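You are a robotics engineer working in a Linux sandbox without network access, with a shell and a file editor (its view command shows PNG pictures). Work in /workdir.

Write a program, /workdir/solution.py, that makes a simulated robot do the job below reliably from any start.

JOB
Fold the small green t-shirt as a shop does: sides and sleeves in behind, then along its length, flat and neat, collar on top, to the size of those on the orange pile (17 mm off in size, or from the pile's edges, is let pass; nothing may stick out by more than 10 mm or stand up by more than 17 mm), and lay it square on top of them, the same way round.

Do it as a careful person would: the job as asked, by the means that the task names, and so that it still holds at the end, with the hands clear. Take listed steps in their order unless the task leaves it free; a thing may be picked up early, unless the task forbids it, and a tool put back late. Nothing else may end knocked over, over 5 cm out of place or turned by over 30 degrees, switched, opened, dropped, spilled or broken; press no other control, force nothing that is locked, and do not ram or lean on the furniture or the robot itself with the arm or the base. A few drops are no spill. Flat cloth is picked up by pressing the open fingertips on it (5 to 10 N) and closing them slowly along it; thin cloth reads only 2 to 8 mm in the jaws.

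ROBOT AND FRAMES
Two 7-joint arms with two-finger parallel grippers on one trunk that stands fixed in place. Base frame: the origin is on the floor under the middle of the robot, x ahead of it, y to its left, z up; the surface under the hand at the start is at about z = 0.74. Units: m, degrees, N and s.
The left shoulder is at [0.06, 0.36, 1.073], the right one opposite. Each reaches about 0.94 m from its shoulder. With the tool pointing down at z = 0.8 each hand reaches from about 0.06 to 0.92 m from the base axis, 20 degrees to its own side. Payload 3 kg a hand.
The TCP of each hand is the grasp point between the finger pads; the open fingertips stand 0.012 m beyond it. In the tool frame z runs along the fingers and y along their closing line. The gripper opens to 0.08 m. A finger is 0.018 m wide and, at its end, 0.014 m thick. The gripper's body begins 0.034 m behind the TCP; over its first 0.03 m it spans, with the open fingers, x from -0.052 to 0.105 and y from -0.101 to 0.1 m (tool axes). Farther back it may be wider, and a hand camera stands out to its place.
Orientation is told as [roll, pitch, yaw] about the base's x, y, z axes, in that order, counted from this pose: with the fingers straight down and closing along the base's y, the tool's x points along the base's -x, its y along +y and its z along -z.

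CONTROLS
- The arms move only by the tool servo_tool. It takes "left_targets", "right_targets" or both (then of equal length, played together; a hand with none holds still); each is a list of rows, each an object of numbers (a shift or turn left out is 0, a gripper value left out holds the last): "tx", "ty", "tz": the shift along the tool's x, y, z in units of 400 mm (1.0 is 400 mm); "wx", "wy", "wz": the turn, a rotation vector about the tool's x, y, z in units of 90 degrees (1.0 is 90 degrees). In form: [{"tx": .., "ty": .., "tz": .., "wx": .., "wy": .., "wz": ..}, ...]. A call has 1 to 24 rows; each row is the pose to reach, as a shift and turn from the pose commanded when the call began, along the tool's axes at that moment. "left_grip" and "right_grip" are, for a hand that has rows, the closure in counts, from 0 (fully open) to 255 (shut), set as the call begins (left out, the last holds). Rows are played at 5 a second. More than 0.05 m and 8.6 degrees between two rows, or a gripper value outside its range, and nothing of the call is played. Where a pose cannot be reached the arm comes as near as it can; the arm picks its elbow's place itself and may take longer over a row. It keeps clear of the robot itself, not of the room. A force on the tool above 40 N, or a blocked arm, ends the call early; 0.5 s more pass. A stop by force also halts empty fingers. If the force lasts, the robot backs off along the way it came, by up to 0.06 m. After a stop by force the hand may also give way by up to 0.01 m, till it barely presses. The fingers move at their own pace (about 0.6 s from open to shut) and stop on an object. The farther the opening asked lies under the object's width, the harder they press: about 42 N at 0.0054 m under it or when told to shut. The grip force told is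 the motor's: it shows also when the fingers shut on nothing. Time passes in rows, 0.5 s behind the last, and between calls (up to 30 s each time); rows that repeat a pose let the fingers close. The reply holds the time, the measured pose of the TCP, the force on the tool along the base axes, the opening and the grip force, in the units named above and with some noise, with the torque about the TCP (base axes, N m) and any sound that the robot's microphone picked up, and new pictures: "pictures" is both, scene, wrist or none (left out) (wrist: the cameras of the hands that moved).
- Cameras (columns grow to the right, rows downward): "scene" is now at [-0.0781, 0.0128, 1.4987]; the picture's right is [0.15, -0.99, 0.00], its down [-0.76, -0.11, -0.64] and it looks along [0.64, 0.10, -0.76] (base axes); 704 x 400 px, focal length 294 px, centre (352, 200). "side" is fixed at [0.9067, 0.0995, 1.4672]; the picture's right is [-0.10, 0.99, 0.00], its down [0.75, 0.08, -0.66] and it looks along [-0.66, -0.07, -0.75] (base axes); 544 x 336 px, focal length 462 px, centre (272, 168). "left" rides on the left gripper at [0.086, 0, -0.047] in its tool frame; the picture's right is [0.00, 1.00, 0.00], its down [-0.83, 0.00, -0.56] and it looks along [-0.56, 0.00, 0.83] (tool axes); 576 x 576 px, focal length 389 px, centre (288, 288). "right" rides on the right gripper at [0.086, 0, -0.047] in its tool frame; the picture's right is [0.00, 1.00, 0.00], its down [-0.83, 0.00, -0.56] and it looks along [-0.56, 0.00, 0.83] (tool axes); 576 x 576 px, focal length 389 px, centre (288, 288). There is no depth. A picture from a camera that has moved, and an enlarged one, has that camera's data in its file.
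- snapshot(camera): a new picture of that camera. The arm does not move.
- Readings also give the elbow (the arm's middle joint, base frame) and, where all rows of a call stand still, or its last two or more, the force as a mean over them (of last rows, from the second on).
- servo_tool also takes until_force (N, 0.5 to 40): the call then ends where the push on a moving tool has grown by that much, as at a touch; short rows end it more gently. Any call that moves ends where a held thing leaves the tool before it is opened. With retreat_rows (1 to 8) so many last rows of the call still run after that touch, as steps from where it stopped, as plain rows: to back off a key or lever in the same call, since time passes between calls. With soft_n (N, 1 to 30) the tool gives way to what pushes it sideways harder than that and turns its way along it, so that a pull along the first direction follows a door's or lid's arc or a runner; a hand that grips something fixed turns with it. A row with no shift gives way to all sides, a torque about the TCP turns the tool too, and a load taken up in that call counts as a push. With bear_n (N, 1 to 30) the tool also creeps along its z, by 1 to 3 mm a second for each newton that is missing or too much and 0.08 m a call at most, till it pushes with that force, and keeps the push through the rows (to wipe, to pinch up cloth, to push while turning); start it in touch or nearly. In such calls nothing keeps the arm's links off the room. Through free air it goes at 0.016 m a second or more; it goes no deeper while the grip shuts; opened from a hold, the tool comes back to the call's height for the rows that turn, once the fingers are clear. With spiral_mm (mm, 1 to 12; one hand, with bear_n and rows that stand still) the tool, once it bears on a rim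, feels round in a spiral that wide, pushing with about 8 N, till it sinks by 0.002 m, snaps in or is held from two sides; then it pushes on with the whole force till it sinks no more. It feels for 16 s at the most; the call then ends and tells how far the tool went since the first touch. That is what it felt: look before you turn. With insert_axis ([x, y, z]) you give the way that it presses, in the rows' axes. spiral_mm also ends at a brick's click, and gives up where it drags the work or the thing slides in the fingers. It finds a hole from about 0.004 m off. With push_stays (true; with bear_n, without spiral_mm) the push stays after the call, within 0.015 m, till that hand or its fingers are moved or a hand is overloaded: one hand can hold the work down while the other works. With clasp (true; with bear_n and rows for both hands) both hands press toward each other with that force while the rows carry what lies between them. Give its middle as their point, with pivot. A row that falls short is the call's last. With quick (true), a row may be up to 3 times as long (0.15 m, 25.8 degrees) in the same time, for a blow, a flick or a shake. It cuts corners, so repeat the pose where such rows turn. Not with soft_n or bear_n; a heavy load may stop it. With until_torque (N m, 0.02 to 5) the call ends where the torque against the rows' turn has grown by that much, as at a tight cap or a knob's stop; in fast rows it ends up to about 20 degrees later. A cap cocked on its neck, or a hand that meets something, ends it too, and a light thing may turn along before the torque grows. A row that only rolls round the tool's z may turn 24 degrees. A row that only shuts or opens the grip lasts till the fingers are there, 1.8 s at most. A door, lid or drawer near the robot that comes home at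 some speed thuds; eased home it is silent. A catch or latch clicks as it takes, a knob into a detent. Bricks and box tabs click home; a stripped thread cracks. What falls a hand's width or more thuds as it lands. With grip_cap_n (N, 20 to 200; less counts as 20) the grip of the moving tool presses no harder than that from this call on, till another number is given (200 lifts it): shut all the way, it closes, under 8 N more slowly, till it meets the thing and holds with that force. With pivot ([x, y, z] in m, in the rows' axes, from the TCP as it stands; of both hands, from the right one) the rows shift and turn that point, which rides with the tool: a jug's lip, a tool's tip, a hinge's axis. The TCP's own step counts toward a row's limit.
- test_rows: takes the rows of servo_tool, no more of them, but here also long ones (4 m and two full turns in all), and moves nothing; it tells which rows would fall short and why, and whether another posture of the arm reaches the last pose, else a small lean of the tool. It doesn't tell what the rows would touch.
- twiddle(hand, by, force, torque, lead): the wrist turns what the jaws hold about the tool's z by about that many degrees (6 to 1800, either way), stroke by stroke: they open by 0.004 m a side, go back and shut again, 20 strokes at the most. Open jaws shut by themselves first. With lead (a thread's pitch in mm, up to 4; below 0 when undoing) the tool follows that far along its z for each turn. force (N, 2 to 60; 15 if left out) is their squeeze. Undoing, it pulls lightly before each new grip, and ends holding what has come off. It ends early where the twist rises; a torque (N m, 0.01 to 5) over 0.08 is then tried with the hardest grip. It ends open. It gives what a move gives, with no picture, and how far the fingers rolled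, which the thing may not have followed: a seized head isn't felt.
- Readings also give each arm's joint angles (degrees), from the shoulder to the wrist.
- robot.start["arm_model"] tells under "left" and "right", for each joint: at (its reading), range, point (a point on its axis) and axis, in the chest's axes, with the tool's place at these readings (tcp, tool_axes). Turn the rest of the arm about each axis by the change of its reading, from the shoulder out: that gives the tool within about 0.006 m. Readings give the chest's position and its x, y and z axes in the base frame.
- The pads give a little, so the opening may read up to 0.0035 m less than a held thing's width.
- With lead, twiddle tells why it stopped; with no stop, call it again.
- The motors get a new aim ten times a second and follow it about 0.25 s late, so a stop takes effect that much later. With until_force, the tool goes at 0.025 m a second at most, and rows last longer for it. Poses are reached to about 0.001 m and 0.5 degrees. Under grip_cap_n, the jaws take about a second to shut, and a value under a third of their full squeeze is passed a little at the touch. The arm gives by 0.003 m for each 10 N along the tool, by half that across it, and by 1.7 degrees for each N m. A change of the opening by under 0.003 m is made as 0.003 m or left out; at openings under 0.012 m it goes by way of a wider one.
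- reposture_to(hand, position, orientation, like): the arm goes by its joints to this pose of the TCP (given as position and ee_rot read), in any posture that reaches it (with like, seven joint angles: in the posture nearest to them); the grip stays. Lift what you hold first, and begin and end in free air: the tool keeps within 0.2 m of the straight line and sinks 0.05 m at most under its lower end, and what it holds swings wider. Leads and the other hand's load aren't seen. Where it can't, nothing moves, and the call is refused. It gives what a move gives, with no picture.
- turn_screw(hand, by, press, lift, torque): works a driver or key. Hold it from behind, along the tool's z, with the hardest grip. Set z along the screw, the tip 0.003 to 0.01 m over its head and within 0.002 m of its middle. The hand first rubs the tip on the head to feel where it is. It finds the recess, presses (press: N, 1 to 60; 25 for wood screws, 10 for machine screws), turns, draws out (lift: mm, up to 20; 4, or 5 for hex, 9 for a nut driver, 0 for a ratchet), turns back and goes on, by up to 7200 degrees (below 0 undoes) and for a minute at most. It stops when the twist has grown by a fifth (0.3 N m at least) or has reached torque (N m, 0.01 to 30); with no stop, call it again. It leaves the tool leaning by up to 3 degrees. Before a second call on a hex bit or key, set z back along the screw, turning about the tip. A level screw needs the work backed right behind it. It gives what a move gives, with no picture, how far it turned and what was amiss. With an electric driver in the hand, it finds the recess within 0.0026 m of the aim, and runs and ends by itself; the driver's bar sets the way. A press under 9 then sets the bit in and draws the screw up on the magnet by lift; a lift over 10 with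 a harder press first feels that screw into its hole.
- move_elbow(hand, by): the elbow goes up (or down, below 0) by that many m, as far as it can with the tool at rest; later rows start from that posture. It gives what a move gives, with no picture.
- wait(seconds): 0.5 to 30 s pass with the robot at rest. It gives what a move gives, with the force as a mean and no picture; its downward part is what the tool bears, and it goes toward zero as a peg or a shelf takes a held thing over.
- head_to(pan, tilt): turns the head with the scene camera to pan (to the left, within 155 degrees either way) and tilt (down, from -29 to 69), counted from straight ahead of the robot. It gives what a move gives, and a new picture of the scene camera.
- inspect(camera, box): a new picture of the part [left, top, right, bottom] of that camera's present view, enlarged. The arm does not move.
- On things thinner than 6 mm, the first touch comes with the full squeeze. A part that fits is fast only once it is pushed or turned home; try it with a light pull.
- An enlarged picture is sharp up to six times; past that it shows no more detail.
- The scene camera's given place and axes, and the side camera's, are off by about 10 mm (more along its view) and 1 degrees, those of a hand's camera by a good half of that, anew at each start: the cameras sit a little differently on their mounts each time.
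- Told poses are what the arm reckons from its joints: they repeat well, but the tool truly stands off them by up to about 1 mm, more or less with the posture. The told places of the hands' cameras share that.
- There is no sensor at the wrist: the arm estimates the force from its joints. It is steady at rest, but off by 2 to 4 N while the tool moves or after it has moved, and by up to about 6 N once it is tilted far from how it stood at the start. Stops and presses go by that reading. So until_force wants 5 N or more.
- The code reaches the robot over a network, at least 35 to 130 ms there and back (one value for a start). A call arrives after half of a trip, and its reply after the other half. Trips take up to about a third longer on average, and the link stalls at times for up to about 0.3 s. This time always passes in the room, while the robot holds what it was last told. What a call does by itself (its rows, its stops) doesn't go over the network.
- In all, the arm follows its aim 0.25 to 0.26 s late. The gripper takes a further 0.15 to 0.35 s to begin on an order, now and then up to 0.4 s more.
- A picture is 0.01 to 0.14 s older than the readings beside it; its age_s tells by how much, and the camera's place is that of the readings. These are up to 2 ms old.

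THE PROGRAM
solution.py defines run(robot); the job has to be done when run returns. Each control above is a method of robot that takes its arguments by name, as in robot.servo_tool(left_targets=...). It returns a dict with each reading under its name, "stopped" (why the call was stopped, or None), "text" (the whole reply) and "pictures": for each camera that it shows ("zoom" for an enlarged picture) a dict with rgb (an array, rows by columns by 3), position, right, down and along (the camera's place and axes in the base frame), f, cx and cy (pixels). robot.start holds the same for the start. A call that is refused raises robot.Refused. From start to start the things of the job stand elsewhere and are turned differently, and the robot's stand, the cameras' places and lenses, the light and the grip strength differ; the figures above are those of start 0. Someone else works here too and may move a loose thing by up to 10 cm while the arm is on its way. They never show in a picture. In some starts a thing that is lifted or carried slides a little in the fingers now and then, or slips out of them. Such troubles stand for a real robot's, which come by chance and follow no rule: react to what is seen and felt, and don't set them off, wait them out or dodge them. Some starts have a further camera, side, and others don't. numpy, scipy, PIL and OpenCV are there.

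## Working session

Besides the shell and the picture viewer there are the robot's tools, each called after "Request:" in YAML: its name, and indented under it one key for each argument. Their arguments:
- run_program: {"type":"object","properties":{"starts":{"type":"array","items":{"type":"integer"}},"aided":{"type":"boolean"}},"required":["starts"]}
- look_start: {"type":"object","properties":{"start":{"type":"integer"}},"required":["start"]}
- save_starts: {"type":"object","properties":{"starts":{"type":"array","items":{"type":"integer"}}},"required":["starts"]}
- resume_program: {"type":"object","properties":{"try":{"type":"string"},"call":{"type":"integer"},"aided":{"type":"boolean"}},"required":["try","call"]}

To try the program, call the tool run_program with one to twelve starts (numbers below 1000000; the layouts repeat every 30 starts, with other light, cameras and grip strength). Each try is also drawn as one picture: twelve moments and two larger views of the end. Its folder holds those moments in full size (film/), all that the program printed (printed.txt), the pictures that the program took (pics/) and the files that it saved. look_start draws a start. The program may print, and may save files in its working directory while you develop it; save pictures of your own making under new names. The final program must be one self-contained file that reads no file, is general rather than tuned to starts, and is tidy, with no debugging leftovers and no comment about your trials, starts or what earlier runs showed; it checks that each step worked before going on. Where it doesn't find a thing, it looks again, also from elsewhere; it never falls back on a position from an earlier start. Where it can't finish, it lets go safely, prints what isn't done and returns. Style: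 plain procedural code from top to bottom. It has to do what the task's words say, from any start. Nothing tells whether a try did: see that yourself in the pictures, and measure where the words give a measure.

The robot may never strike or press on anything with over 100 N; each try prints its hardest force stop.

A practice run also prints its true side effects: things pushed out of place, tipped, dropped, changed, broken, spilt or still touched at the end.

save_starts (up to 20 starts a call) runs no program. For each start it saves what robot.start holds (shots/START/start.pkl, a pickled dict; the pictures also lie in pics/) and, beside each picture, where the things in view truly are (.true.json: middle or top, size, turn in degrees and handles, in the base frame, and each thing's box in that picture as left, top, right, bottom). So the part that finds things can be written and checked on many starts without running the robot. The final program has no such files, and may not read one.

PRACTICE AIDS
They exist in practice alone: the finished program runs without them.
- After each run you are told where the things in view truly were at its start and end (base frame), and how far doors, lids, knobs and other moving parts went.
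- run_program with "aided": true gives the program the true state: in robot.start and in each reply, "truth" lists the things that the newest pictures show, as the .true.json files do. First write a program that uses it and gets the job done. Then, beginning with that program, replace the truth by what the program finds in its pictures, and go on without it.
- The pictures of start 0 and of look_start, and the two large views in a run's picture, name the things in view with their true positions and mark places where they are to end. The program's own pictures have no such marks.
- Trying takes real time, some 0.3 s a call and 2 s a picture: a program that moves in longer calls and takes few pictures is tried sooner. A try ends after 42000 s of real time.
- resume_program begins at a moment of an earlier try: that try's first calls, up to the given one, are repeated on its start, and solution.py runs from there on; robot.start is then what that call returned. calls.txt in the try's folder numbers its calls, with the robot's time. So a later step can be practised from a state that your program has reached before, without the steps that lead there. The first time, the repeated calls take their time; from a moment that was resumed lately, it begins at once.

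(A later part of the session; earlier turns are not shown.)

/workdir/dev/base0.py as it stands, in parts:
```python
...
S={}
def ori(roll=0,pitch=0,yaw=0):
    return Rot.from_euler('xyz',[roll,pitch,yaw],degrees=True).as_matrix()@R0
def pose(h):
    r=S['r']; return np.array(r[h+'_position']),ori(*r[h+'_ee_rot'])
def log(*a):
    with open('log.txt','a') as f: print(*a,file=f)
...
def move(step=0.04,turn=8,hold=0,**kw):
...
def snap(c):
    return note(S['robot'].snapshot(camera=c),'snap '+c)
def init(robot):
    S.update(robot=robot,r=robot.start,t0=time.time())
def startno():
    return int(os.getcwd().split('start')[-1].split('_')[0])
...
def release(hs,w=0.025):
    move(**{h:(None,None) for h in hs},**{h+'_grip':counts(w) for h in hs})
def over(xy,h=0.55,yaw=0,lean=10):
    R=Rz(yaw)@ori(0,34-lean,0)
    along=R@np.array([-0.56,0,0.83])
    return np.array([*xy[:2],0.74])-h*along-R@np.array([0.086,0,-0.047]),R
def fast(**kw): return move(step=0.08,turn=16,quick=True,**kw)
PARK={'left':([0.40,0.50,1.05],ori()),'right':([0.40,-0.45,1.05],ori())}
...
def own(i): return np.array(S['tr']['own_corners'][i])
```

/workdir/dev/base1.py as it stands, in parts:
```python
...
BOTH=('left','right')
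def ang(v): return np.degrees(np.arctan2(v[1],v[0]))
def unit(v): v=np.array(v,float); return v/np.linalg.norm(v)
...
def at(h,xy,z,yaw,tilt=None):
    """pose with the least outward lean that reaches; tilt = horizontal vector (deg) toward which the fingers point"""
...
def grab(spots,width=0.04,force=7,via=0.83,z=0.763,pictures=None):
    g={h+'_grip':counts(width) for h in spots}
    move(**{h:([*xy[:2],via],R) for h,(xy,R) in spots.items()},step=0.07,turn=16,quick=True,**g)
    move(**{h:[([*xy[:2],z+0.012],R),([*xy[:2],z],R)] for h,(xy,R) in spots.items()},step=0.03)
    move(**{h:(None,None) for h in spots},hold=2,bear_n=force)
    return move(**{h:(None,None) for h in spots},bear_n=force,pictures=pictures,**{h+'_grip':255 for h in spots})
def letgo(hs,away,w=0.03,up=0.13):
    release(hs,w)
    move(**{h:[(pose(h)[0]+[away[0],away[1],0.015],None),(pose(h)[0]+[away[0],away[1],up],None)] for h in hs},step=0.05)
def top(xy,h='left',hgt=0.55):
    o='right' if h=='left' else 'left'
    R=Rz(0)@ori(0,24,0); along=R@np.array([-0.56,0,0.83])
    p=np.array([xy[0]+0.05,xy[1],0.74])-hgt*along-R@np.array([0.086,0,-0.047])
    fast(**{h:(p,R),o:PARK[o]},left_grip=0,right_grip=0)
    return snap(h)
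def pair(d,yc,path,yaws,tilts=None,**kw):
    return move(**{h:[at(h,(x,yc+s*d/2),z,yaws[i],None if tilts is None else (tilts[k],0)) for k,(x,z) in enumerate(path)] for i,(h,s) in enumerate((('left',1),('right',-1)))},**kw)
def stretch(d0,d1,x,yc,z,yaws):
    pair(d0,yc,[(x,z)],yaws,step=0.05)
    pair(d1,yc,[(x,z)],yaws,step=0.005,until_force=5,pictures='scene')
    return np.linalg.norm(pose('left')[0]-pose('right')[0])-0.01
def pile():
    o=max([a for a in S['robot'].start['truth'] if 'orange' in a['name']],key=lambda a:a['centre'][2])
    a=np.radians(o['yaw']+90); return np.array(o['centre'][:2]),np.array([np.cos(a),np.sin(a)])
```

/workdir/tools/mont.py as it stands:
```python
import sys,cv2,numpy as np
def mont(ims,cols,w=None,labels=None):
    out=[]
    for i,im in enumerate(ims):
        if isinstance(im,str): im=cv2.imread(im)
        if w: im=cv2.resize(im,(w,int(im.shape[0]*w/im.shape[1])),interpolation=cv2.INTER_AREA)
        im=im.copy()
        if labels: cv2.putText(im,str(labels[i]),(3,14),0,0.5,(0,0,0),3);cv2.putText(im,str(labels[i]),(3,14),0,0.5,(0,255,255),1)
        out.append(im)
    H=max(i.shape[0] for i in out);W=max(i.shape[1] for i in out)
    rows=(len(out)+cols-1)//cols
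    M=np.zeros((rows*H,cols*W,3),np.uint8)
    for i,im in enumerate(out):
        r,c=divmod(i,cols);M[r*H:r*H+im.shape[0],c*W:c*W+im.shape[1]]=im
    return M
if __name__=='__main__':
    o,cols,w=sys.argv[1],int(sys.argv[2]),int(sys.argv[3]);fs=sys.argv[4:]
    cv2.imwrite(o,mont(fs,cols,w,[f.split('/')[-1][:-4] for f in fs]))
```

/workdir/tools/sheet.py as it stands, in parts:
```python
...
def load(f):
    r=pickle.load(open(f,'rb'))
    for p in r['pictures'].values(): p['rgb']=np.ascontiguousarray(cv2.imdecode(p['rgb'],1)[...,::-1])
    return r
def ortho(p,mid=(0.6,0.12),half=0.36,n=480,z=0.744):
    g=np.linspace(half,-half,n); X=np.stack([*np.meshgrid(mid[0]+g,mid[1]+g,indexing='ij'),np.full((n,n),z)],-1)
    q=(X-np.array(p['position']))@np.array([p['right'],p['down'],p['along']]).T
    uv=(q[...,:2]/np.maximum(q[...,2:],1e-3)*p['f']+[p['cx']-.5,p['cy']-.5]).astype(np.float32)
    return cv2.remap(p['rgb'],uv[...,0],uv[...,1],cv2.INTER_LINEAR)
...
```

View /workdir/view/a.png

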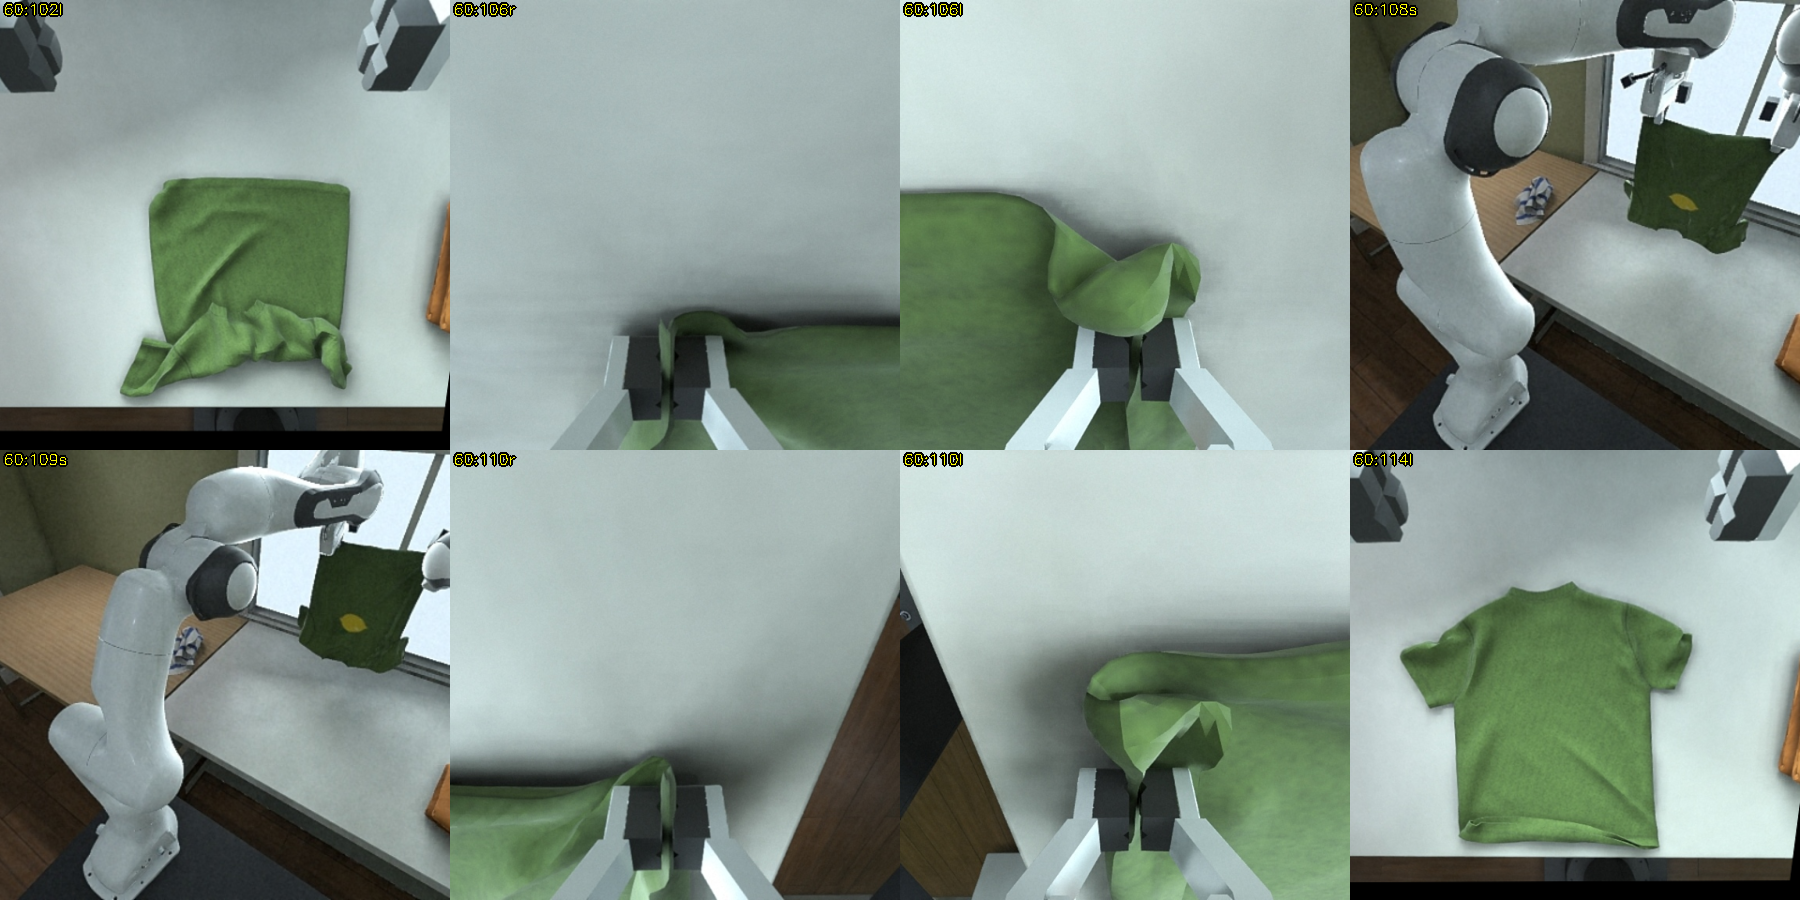

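```bash
cd /workdir; cat > dev/e9.py <<'E'
def wipeoff(hs,away,w=0.02):
    release(hs,w)
    move(**{h:[(pose(h)[0]+[away[0],away[1],0],None),(pose(h)[0]+[away[0],away[1],0.12],None)] for h in hs},step=0.04)
def frame():
    a,b=own(0)[:2],own(1)[:2]
    if a[1]<b[1]: a,b=b,a
    n=np.array(S['tr']['neck'][:2]); ev=unit((a+b)/2-n); eu=np.array([ev[1],-ev[0]])
    return n,eu,ev
def arc(p0,p1,hgt,n=6,z1=0.768):
    return [(p0+(p1-p0)*(1-np.cos(t))/2, 0.757+(z1-0.757)*t/np.pi+hgt*np.sin(t)) for t in np.linspace(0,np.pi,n+1)[1:]]
def tip(v,a): return Rot.from_rotvec([v[1]*a,-v[0]*a,0],degrees=True).as_matrix()
def lr(i,j):
    a,b=own(i)[:2],own(j)[:2]
    return (a,b) if a[1]>b[1] else (b,a)
def run(robot):
    init(robot)
    k=startno()//30%12
    yc=0.13
    fast(left=PARK['left'])
    grab({'right':([0.622,-0.008],ori(0,0,-45))})
    move(right=[at('right',(0.52,0.05),1.0,0),at('right',(0.50,0.25),1.26,0),at('right',(0.5,0.22),1.14,0),at('right',(0.5,-0.12),0.95,0)],left=[PARK['left']]*3+[over([0.5,0.2],0.35,-60,20)],step=0.05,pictures='scene')
    grab({'left':(lr(2,3)[0]+[0,-0.012],ori(0,0,0))})
    d=stretch(0.40,0.54,0.6,yc,1.1,(0,0))
    pair(d,yc,[(0.78,1.10),(0.78,1.02),(0.50,0.80),(0.40,0.768)],(0,0),step=0.05)
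    letgo(BOTH,(-0.02,0))
    top([0.58,yc])
    a,b=lr(0,1)
    eu=unit(a-b); ev=-np.array([-eu[1],eu[0]])
    a,b=a-0.018*eu+0.008*ev,b+0.018*eu+0.008*ev
    phi=ang(a-b)-90
    grab({'left':(a,ori(0,0,phi-90)),'right':(b,ori(0,0,phi+90))},width=0.035)
    d=np.linalg.norm(a-b)
    move(**{h:(pose(h)[0]+[-0.05,0,0.15],None) for h in BOTH},step=0.05)
    pair(d,yc,[(0.62,1.15),(0.7,1.21),(0.84,1.21),(0.83,1.13),(0.48,0.80),(0.42,0.765),(0.385,0.759)],(-90,90),step=0.05)
    wipeoff(BOTH,(-0.04,0))
    top([0.58,yc])
    n,eu,ev=frame(); P=lambda u,v:n+u*eu+v*ev
    phi=ang(eu)-90; a=0.102
    for s,far,near in((1,'left','right'),(-1,'right','left')):
        i=0 if s>0 else 1
        c=lr(2,3)[i]-s*0.014*eu+0.012*ev; e=lr(0,1)[i]-s*0.008*eu-0.022*ev
        us={h:(s*(p-n)@eu,(p-n)@ev) for h,p in((far,c),(near,e))}
        fast(**{h:([*P(s*us[h][0],us[h][1]),0.93],ori(0,0,phi)) for h in us})
        grab({h:(P(s*u,v),ori(0,0,phi)) for h,(u,v) in us.items()},width=0.035,via=0.8)
        z1=[0.761,0.765,0.769][k%3]; tl=[0,18][k//3%2]
        if tl: z1+=0.003
        move(**{h:[([*p,z],tip(s*eu,tl*max(0,j-2)/3)@ori(0,0,phi)) for j,(p,z) in enumerate(arc(P(s*u,v),P(s*(2*a-u+0.008),v),(u-a)*0.85,z1=z1+(0.004 if s<0 and h==far else 0)))] for h,(u,v) in us.items()},step=0.04,pictures='wrist')
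        wipeoff(BOTH,-s*0.035*eu)
        top([0.58,0.13])
    mode=k%4
    vh=np.mean([(own(i)[:2]-n)@ev for i in(0,1)])
    us={'left':0.068,'right':-0.068} if mode<3 else {'right':0}; yaw={'left':phi-90,'right':phi+90}
    R={h:tip(-ev,[0,9,9,0][mode])@ori(0,0,yaw[h]) for h in us}
    fast(**{h:([*P(u,vh),0.95],R[h]) for h,u in us.items()},**({'left':PARK['left']} if mode==3 else {}))
    grab({h:(P(u,vh-[0.008,0.008,0.014,0.008][mode]),R[h]) for h,u in us.items()},width=[0.04,0.04,0.055,0.04][mode],z=0.770,pictures='wrist')
    move(**{h:[([*p,z],ori(0,0,yaw[h])) for p,z in arc(P(u,vh-0.008),P(u,0.06),0.15,n=10,z1=0.778)] for h,u in us.items()},step=0.05,pictures='wrist')
    wipeoff(list(us),-0.035*ev)
    top([0.58,0.13])
    n=np.array(S['tr']['neck'][:2])
    vf=(vh+np.mean([(own(i)[:2]-n)@ev for i in(0,1)]))/2-0.012
    log('vf',vf)
    fast(left=PARK['left'],right=([*P(0,vf),0.95],ori(0,0,phi+90)))
    w=[0.05,0.07][k//6]
    grab({'right':(P(0,vf+0.008-w/2),tip(-ev,8)@ori(0,0,phi+90))},width=w,z=0.775,pictures='wrist')
    c,e=pile(); py=ang(e)-90
    p=pose('right')[0][:2]
    move(right=[([*(p-0.05*ev),0.88],None),([*(p-0.12*ev),1.05],ori(0,0,phi+90))],step=0.05,pictures='scene')
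    move(right=[at('right',(p+c)/2+[0.08,0],1.07,0),at('right',c+0.13*e,1.06,py)],step=0.05,hold=3,pictures='scene')
    tl=[0,20,35][k%3]
    zz={0:0.81,20:0.812,35:0.822}[tl]
    move(right=[at('right',c+0.12*e,0.99,py),at('right',c-0.05*e,0.85,py,tl*e),at('right',c-0.10*e,zz,py,tl*e)],step=0.04,pictures='scene')
    wipeoff(['right'],-0.04*e,w=0.03)
    top(c,'right',0.45)
    snap('scene')
E
cat dev/base0.py dev/base1.py dev/e9.py > solution.py
```

```text
(no output)
```

Request:
run_program:
  starts: [0,30,60,90,120,150,180,570,600,630,300,330]
  aided: true

```text
start 0: the program ran to its end; ended at 141 s after 72 calls; force stops 0; side effects: none; picture: runs/011_start0/film.png
truly, at the start (base frame, m): small green t-shirt middle [0.542, 0.08, 0.766], its own corners (two of the hem, then the upper outer ends) [[0.559, 0.072, 0.741], [0.529, 0.132, 0.741], [0.51, 0.169, 0.745], [0.603, 0.002, 0.741]], the middle of its top edge [0.549, 0.194, 0.741], 24% lying open; folded orange t-shirt middle [0.535, -0.307, 0.771], turned -101.0 degrees; folded orange t-shirt middle [0.545, -0.309, 0.75], turned -103.0 degrees
truly, at the end (base frame, m): small green t-shirt middle [0.572, -0.276, 0.793], its own corners (two of the hem, then the upper outer ends) [[0.446, -0.373, 0.783], [0.581, -0.382, 0.793], [0.659, -0.205, 0.742], [0.586, -0.314, 0.807]], the middle of its top edge [0.593, -0.213, 0.749], 31% lying open; folded orange t-shirt middle [0.535, -0.307, 0.771], turned -101.0 degrees; folded orange t-shirt middle [0.545, -0.309, 0.75], turned -103.0 degrees

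start 30: the program ran to its end; ended at 147 s after 72 calls; force stops 3, the hardest at 58 N; side effects: none; picture: runs/011_start30/film.png
truly, at the start (base frame, m): small green t-shirt middle [0.542, 0.08, 0.766], its own corners (two of the hem, then the upper outer ends) [[0.559, 0.072, 0.741], [0.529, 0.132, 0.741], [0.51, 0.169, 0.745], [0.603, 0.002, 0.741]], the middle of its top edge [0.549, 0.194, 0.741], 24% lying open; folded orange t-shirt middle [0.535, -0.307, 0.771], turned -101.0 degrees; folded orange t-shirt middle [0.545, -0.309, 0.75], turned -103.0 degrees
truly, at the end (base frame, m): small green t-shirt middle [0.645, 0.252, 0.76], its own corners (two of the hem, then the upper outer ends) [[0.625, 0.315, 0.749], [0.554, 0.194, 0.741], [0.698, 0.334, 0.776], [0.655, 0.159, 0.742]], the middle of its top edge [0.738, 0.257, 0.742], 26% lying open; folded orange t-shirt middle [0.535, -0.307, 0.771], turned -101.0 degrees; folded orange t-shirt middle [0.545, -0.309, 0.75], turned -103.0 degrees

start 60: the program crashed; ended at 44 s after 23 calls; force stops 0; side effects: baking tee is still touched; picture: runs/011_start60/film.png
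truly, at the start (base frame, m): small green t-shirt middle [0.542, 0.08, 0.766], its own corners (two of the hem, then the upper outer ends) [[0.559, 0.072, 0.741], [0.529, 0.132, 0.741], [0.51, 0.169, 0.745], [0.603, 0.002, 0.741]], the middle of its top edge [0.549, 0.194, 0.741], 24% lying open; folded orange t-shirt middle [0.535, -0.307, 0.771], turned -101.0 degrees; folded orange t-shirt middle [0.545, -0.309, 0.75], turned -103.0 degrees
truly, at the end (base frame, m): small green t-shirt middle [0.466, 0.069, 0.76], its own corners (two of the hem, then the upper outer ends) [[0.663, -0.043, 0.748], [0.623, 0.202, 0.888], [0.347, 0.302, 0.749], [0.413, -0.116, 0.764]], the middle of its top edge [0.461, 0.086, 0.747], 63% lying open; folded orange t-shirt middle [0.535, -0.307, 0.771], turned -101.0 degrees; folded orange t-shirt middle [0.545, -0.309, 0.75], turned -103.0 degrees
Traceback (most recent call last):
  File "solution.py", line 163, in run
    pair(d,yc,[(0.62,1.15),(0.7,1.21),(0.84,1.21),(0.83,1.13),(0.48,0.80),(0.42,0.765),(0.385,0.759)],(-90,90),step=0.05)
    ~~~~^^^^^^^^^^^^^^^^^^^^^^^^^^^^^^^^^^^^^^^^^^^^^^^^^^^^^^^^^^^^^^^^^^^^^^^^^^^^^^^^^^^^^^^^^^^^^^^^^^^^^^^^^^^^^^^^^
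  File "solution.py", line 122, in pair
    return move(**{h:[at(h,(x,yc+s*d/2),z,yaws[i],None if tilts is None else (tilts[k],0)) for k,(x,z) in enumerate(path)] for i,(h,s) in enumerate((('left',1),('right',-1)))},**kw)
  File "solution.py", line 57, in move
    r=note(robot.servo_tool(**args),'servo')
           ~~~~~~~~~~~~~~~~^^^^^^^^
Refused: row 7 steps farther than a row can; nothing moved

start 90: the program ran to its end; ended at 133 s after 73 calls; force stops 1, the hardest at 44 N; side effects: none; picture: runs/011_start90/film.png
truly, at the start (base frame, m): small green t-shirt middle [0.542, 0.079, 0.766], its own corners (two of the hem, then the upper outer ends) [[0.559, 0.072, 0.741], [0.529, 0.131, 0.741], [0.51, 0.169, 0.745], [0.603, 0.002, 0.741]], the middle of its top edge [0.549, 0.194, 0.741], 24% lying open; folded orange t-shirt middle [0.535, -0.307, 0.771], turned -101.0 degrees; folded orange t-shirt middle [0.545, -0.309, 0.75], turned -103.0 degrees
truly, at the end (base frame, m): small green t-shirt middle [0.531, -0.089, 0.757], its own corners (two of the hem, then the upper outer ends) [[0.63, -0.038, 0.759], [0.533, -0.083, 0.741], [0.478, -0.028, 0.741], [0.384, -0.105, 0.766]], the middle of its top edge [0.579, -0.038, 0.775], 26% lying open; folded orange t-shirt middle [0.535, -0.307, 0.771], turned -101.0 degrees; folded orange t-shirt middle [0.545, -0.309, 0.75], turned -103.0 degrees

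start 120: the program ran to its end; ended at 135 s after 72 calls; force stops 2, the hardest at 66 N; side effects: none; picture: runs/011_start120/film.png
truly, at the start (base frame, m): small green t-shirt middle [0.542, 0.08, 0.766], its own corners (two of the hem, then the upper outer ends) [[0.559, 0.072, 0.741], [0.529, 0.132, 0.741], [0.51, 0.169, 0.745], [0.603, 0.002, 0.741]], the middle of its top edge [0.549, 0.194, 0.741], 24% lying open; folded orange t-shirt middle [0.535, -0.307, 0.771], turned -101.0 degrees; folded orange t-shirt middle [0.545, -0.309, 0.75], turned -103.0 degrees
truly, at the end (base frame, m): small green t-shirt middle [0.648, 0.019, 0.756], its own corners (two of the hem, then the upper outer ends) [[0.489, -0.006, 0.742], [0.599, -0.038, 0.753], [0.665, 0.135, 0.745], [0.708, -0.103, 0.752]], the middle of its top edge [0.667, -0.03, 0.742], 30% lying open; folded orange t-shirt middle [0.535, -0.307, 0.771], turned -101.0 degrees; folded orange t-shirt middle [0.545, -0.309, 0.75], turned -103.0 degrees

start 150: the program ran to its end; ended at 138 s after 73 calls; force stops 1, the hardest at 144 N; side effects: none; picture: runs/011_start150/film.png
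truly, at the start (base frame, m): small green t-shirt middle [0.542, 0.08, 0.766], its own corners (two of the hem, then the upper outer ends) [[0.559, 0.072, 0.741], [0.529, 0.132, 0.741], [0.51, 0.169, 0.745], [0.603, 0.002, 0.741]], the middle of its top edge [0.549, 0.194, 0.741], 24% lying open; folded orange t-shirt middle [0.535, -0.307, 0.771], turned -101.0 degrees; folded orange t-shirt middle [0.545, -0.309, 0.75], turned -103.0 degrees
truly, at the end (base frame, m): small green t-shirt middle [0.409, 0.129, 0.739], its own corners (two of the hem, then the upper outer ends) [[0.568, -0.071, 0.744], [0.643, 0.238, 0.742], [0.326, 0.358, 0.754], [0.291, -0.052, 0.665]], the middle of its top edge [0.39, 0.137, 0.746], 71% lying open; folded orange t-shirt middle [0.535, -0.307, 0.771], turned -101.0 degrees; folded orange t-shirt middle [0.545, -0.309, 0.75], turned -103.0 degrees

start 180: the program ran to its end; ended at 153 s after 72 calls; force stops 0; side effects: none; picture: runs/011_start180/film.png
truly, at the start (base frame, m): small green t-shirt middle [0.542, 0.079, 0.766], its own corners (two of the hem, then the upper outer ends) [[0.559, 0.072, 0.741], [0.529, 0.131, 0.741], [0.51, 0.169, 0.745], [0.603, 0.002, 0.741]], the middle of its top edge [0.549, 0.194, 0.741], 24% lying open; folded orange t-shirt middle [0.535, -0.307, 0.771], turned -101.0 degrees; folded orange t-shirt middle [0.545, -0.309, 0.75], turned -103.0 degrees
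truly, at the end (base frame, m): small green t-shirt middle [0.53, -0.311, 0.802], its own corners (two of the hem, then the upper outer ends) [[0.6, -0.277, 0.789], [0.564, -0.379, 0.795], [0.66, -0.355, 0.78], [0.628, -0.267, 0.792]], the middle of its top edge [0.598, -0.344, 0.801], 28% lying open; folded orange t-shirt middle [0.535, -0.307, 0.771], turned -101.0 degrees; folded orange t-shirt middle [0.545, -0.309, 0.75], turned -103.0 degrees

start 570: the program ran to its end; ended at 144 s after 72 calls; force stops 0; side effects: none; picture: runs/011_start570/film.png
truly, at the start (base frame, m): small green t-shirt middle [0.542, 0.08, 0.766], its own corners (two of the hem, then the upper outer ends) [[0.559, 0.072, 0.741], [0.529, 0.132, 0.741], [0.51, 0.169, 0.745], [0.603, 0.002, 0.741]], the middle of its top edge [0.549, 0.194, 0.741], 24% lying open; folded orange t-shirt middle [0.535, -0.307, 0.771], turned -101.0 degrees; folded orange t-shirt middle [0.545, -0.309, 0.75], turned -103.0 degrees
truly, at the end (base frame, m): small green t-shirt middle [0.623, -0.208, 0.775], its own corners (two of the hem, then the upper outer ends) [[0.57, -0.292, 0.783], [0.587, -0.268, 0.795], [0.62, -0.099, 0.766], [0.704, -0.184, 0.757]], the middle of its top edge [0.694, -0.093, 0.746], 32% lying open; folded orange t-shirt middle [0.535, -0.307, 0.771], turned -101.0 degrees; folded orange t-shirt middle [0.545, -0.309, 0.75], turned -103.0 degrees

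start 600: the program ran to its end; ended at 149 s after 72 calls; force stops 0; side effects: none; picture: runs/011_start600/film.png
truly, at the start (base frame, m): small green t-shirt middle [0.542, 0.08, 0.766], its own corners (two of the hem, then the upper outer ends) [[0.559, 0.072, 0.741], [0.529, 0.132, 0.741], [0.51, 0.169, 0.745], [0.603, 0.002, 0.741]], the middle of its top edge [0.549, 0.194, 0.741], 24% lying open; folded orange t-shirt middle [0.535, -0.307, 0.771], turned -101.0 degrees; folded orange t-shirt middle [0.545, -0.309, 0.75], turned -103.0 degrees
truly, at the end (base frame, m): small green t-shirt middle [0.528, -0.308, 0.801], its own corners (two of the hem, then the upper outer ends) [[0.564, -0.285, 0.783], [0.54, -0.345, 0.783], [0.609, -0.319, 0.785], [0.678, -0.252, 0.774]], the middle of its top edge [0.636, -0.347, 0.802], 29% lying open; folded orange t-shirt middle [0.535, -0.307, 0.771], turned -101.0 degrees; folded orange t-shirt middle [0.545, -0.309, 0.75], turned -103.0 degrees

start 630: the program ran to its end; ended at 129 s after 72 calls; force stops 0; side effects: none; picture: runs/011_start630/film.png
truly, at the start (base frame, m): small green t-shirt middle [0.542, 0.08, 0.766], its own corners (two of the hem, then the upper outer ends) [[0.559, 0.072, 0.741], [0.529, 0.132, 0.741], [0.51, 0.169, 0.745], [0.603, 0.002, 0.741]], the middle of its top edge [0.549, 0.194, 0.741], 24% lying open; folded orange t-shirt middle [0.535, -0.307, 0.771], turned -101.0 degrees; folded orange t-shirt middle [0.545, -0.309, 0.75], turned -103.0 degrees
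truly, at the end (base frame, m): small green t-shirt middle [0.656, 0.25, 0.76], its own corners (two of the hem, then the upper outer ends) [[0.599, 0.339, 0.742], [0.552, 0.223, 0.741], [0.699, 0.329, 0.778], [0.702, 0.136, 0.744]], the middle of its top edge [0.736, 0.267, 0.742], 29% lying open; folded orange t-shirt middle [0.535, -0.307, 0.771], turned -101.0 degrees; folded orange t-shirt middle [0.545, -0.309, 0.75], turned -103.0 degrees

start 300: the program ran to its end; ended at 153 s after 72 calls; force stops 0; side effects: none; picture: runs/011_start300/film.png
truly, at the start (base frame, m): small green t-shirt middle [0.542, 0.08, 0.766], its own corners (two of the hem, then the upper outer ends) [[0.559, 0.072, 0.741], [0.529, 0.132, 0.741], [0.51, 0.169, 0.745], [0.603, 0.002, 0.741]], the middle of its top edge [0.549, 0.194, 0.741], 24% lying open; folded orange t-shirt middle [0.535, -0.307, 0.771], turned -101.0 degrees; folded orange t-shirt middle [0.545, -0.309, 0.75], turned -103.0 degrees
truly, at the end (base frame, m): small green t-shirt middle [0.533, -0.307, 0.8], its own corners (two of the hem, then the upper outer ends) [[0.605, -0.229, 0.783], [0.562, -0.412, 0.768], [0.588, -0.312, 0.796], [0.585, -0.276, 0.784]], the middle of its top edge [0.631, -0.337, 0.79], 29% lying open; folded orange t-shirt middle [0.535, -0.307, 0.771], turned -101.0 degrees; folded orange t-shirt middle [0.545, -0.309, 0.75], turned -103.0 degrees

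start 330: the program ran to its end; ended at 152 s after 72 calls; force stops 0; side effects: none; picture: runs/011_start330/film.png
truly, at the start (base frame, m): small green t-shirt middle [0.542, 0.079, 0.766], its own corners (two of the hem, then the upper outer ends) [[0.559, 0.072, 0.741], [0.529, 0.131, 0.741], [0.51, 0.169, 0.745], [0.603, 0.002, 0.741]], the middle of its top edge [0.549, 0.194, 0.741], 24% lying open; folded orange t-shirt middle [0.535, -0.307, 0.771], turned -101.0 degrees; folded orange t-shirt middle [0.545, -0.309, 0.75], turned -103.0 degrees
truly, at the end (base frame, m): small green t-shirt middle [0.608, 0.144, 0.747], its own corners (two of the hem, then the upper outer ends) [[0.382, 0.029, 0.745], [0.39, 0.209, 0.755], [0.736, 0.209, 0.75], [0.708, 0.066, 0.751]], the middle of its top edge [0.807, 0.159, 0.742], 75% lying open; folded orange t-shirt middle [0.535, -0.307, 0.771], turned -101.0 degrees; folded orange t-shirt middle [0.545, -0.309, 0.75], turned -103.0 degrees
```

```bash
cd /workdir; cat > tools/tops.py <<'E'
# tops.py out pat cols width [slice]: cropped top views centred on the green mask
import sys;sys.path.insert(0,'/workdir/tools')
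from sheet import *
out,pat,cols,w=sys.argv[1],sys.argv[2],int(sys.argv[3]),int(sys.argv[4])
sl=eval('slice(%s)'%sys.argv[5]) if len(sys.argv)>5 else slice(None)
half=float(sys.argv[6]) if len(sys.argv)>6 else 0.28
ims=[];lab=[]
for d in sorted(sum([glob.glob('/workdir/runs/'+q) for q in pat.split(',')],[]),key=lambda s:int(re.findall(r'start(\d+)',s)[0])):
    row=[]
    for f in sorted(glob.glob(d+'/r[0-9]*.pkl')):
        r=load(f)
        if 'left_position' in r: continue
        for c,p in r['pictures'].items():
            if c not in('left','right'): continue
            t=[t for t in r.get('truth') or [] if 'green' in t['name']]
            mid=t[0]['centre'][:2] if t else (0.58,0.13)
            im=ortho(p,mid,half)[...,::-1]; im=np.clip(im*(185/np.percentile(im,80)),0,255).astype(np.uint8)
            row.append((im,d.split('start')[1]+':'+f[-7:-4]+(' z%.3f'%t[0]['top_z'] if t else '')))
    row=row[sl]
    while len(row)%cols and len(row)>1 and cols%len(row): row.append((np.zeros((8,8,3),np.uint8),''))
    ims+=[a for a,b in row];lab+=[b for a,b in row]
cv2.imwrite(out,mont(ims,cols,w,lab))
E
python tools/tops.py view/a.png '011_start0,011_start30,011_start90,011_start120,011_start150,011_start180' 6 300; python tools/tops.py view/b.png '011_start300,011_start330,011_start570,011_start600,011_start630' 6 300; grep -h -B1 'TXT' runs/011_start{30,90,120,150}/log.txt | cut -c1-260 | grep -v 'changed' | head -30
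```

```text
--
[29] servo t=66.8 wall=561 stop=stopped in row 10 (right hand): the force on the tool passed l:[0.6691, 0.2896, 0.9847] [-0.7, 4.8, -9.6] F[-1.1, 0.1, -0.7] w0.08 r:[0.6029, 0.1795, 0.955] [-0.2, 0.3, -9.6] F[-0.5, 0.1, 0.9] w0.08
    TXT right hand out of reach, approached as far as the arm can: row 10 (row 10: the arm is stretched; short by 0.055 m and 1.0 degrees)
    TXT stops so far: 1, the hardest at 40 N
    TXT stopped in row 10 (right hand): the force on the tool passed its limit at 40 N (the readings are from after the stop); the commanded pose is now the measured one
--
[30] servo t=68.5 wall=562 stop=stopped in row 2 (right hand): the force on the tool passed  l:[0.6822, 0.3189, 0.9408] [-2.7, 4.7, -6.7] F[0.5, 0.6, -0.6] w0.035 r:[0.6229, 0.2165, 0.9141] [2.6, -0.6, -12.0] F[0.4, 0.6, 0.4] w0.0356
    TXT right hand out of reach, approached as far as the arm can: row 2 (row 2: the arm is stretched; short by 0.054 m and 1.0 degrees)
    TXT stops so far: 2, the hardest at 58 N
    TXT stopped in row 2 (right hand): the force on the tool passed its limit at 58 N (the readings are from after the stop) (hand on the other arm); the commanded pose is now the measured one
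--
[31] servo t=69.4 wall=563 stop=None l:[0.6865, 0.3266, 0.9228] [-3.6, 4.0, -6.3] F[7.0, 14.9, 7.5] w0.035 r:[0.6282, 0.2269, 0.8984] [3.0, -0.4, -12.6] F[-9.2, -15.5, -4.4] w0.0356
    TXT right hand out of reach, approached as far as the arm can: row 1 (row 1: the arm is stretched; short by 0.011 m and 0.0 degrees)
    TXT stops so far: 2, the hardest at 58 N
--
[32] servo t=70.5 wall=564 stop=None l:[0.6864, 0.3269, 0.9188] [-2.7, 4.0, -6.1] F[8.0, 13.3, 0.6] w0.035 r:[0.6289, 0.2269, 0.8928] [3.5, -0.9, -12.7] F[-9.0, -14.6, 2.3] w0.0356
    TXT stops so far: 2, the hardest at 58 N
--
[33] servo t=71.7 wall=565 stop=None l:[0.6866, 0.3272, 0.9173] [-2.6, 4.1, -5.9] F[9.5, 18.0, 1.2] w0.0 r:[0.6297, 0.2274, 0.8911] [3.7, -1.0, -12.9] F[-10.4, -16.2, 1.0] w0.0
    TXT stops so far: 2, the hardest at 58 N
--
[34] servo t=72.6 wall=566 stop=None l:[0.6858, 0.3259, 0.885] [-3.4, 3.2, -8.8] F[2.7, 11.7, 9.5] w0.0 r:[0.6265, 0.2239, 0.8835] [2.2, 0.2, -12.4] F[-2.0, -10.0, -7.9] w0.0
    TXT right hand out of reach, approached as far as the arm can: row 1 (row 1: the arm is stretched; short by 0.038 m and 1.0 degrees)
    TXT stops so far: 2, the hardest at 58 N
--
[35] servo t=73.8 wall=567 stop=None l:[0.6855, 0.3261, 0.8845] [-3.1, 3.1, -9.0] F[2.5, 12.2, 8.9] w0.02 r:[0.6257, 0.2233, 0.8836] [1.9, 0.1, -12.4] F[-2.0, -9.2, -6.3] w0.02
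    TXT stops so far: 2, the hardest at 58 N
--
[36] servo t=75.5 wall=568 stop=None l:[0.6778, 0.2897, 1.0017] [-3.1, 3.4, -9.0] F[4.2, 14.6, 4.8] w0.02 r:[0.6181, 0.1872, 1.0043] [1.8, -0.4, -12.5] F[-4.5, -14.4, -6.6] w0.02
    TXT stops so far: 2, the hardest at 58 N/workdir/tools/tops.py:17: RuntimeWarning: divide by zero encountered in scalar divide
  im=ortho(p,mid,half)[...,::-1]; im=np.clip(im*(185/np.percentile(im,80)),0,255).astype(np.uint8)
/workdir/tools/tops.py:17: RuntimeWarning: invalid value encountered in multiply
  im=ortho(p,mid,half)[...,::-1]; im=np.clip(im*(185/np.percentile(im,80)),0,255).astype(np.uint8)
/workdir/tools/tops.py:17: RuntimeWarning: invalid value encountered in cast
  im=ortho(p,mid,half)[...,::-1]; im=np.clip(im*(185/np.percentile(im,80)),0,255).astype(np.uint8)
/workdir/tools/tops.py:17: RuntimeWarning: divide by zero encountered in scalar divide
  im=ortho(p,mid,half)[...,::-1]; im=np.clip(im*(185/np.percentile(im,80)),0,255).astype(np.uint8)
/workdir/tools/tops.py:17: RuntimeWarning: invalid value encountered in multiply
  im=ortho(p,mid,half)[...,::-1]; im=np.clip(im*(185/np.percentile(im,80)),0,255).astype(np.uint8)
/workdir/tools/tops.py:17: RuntimeWarning: invalid value encountered in cast
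  im=ortho(p,mid,half)[...,::-1]; im=np.clip(im*(185/np.percentile(im,80)),0,255).astype(np.uint8)
```

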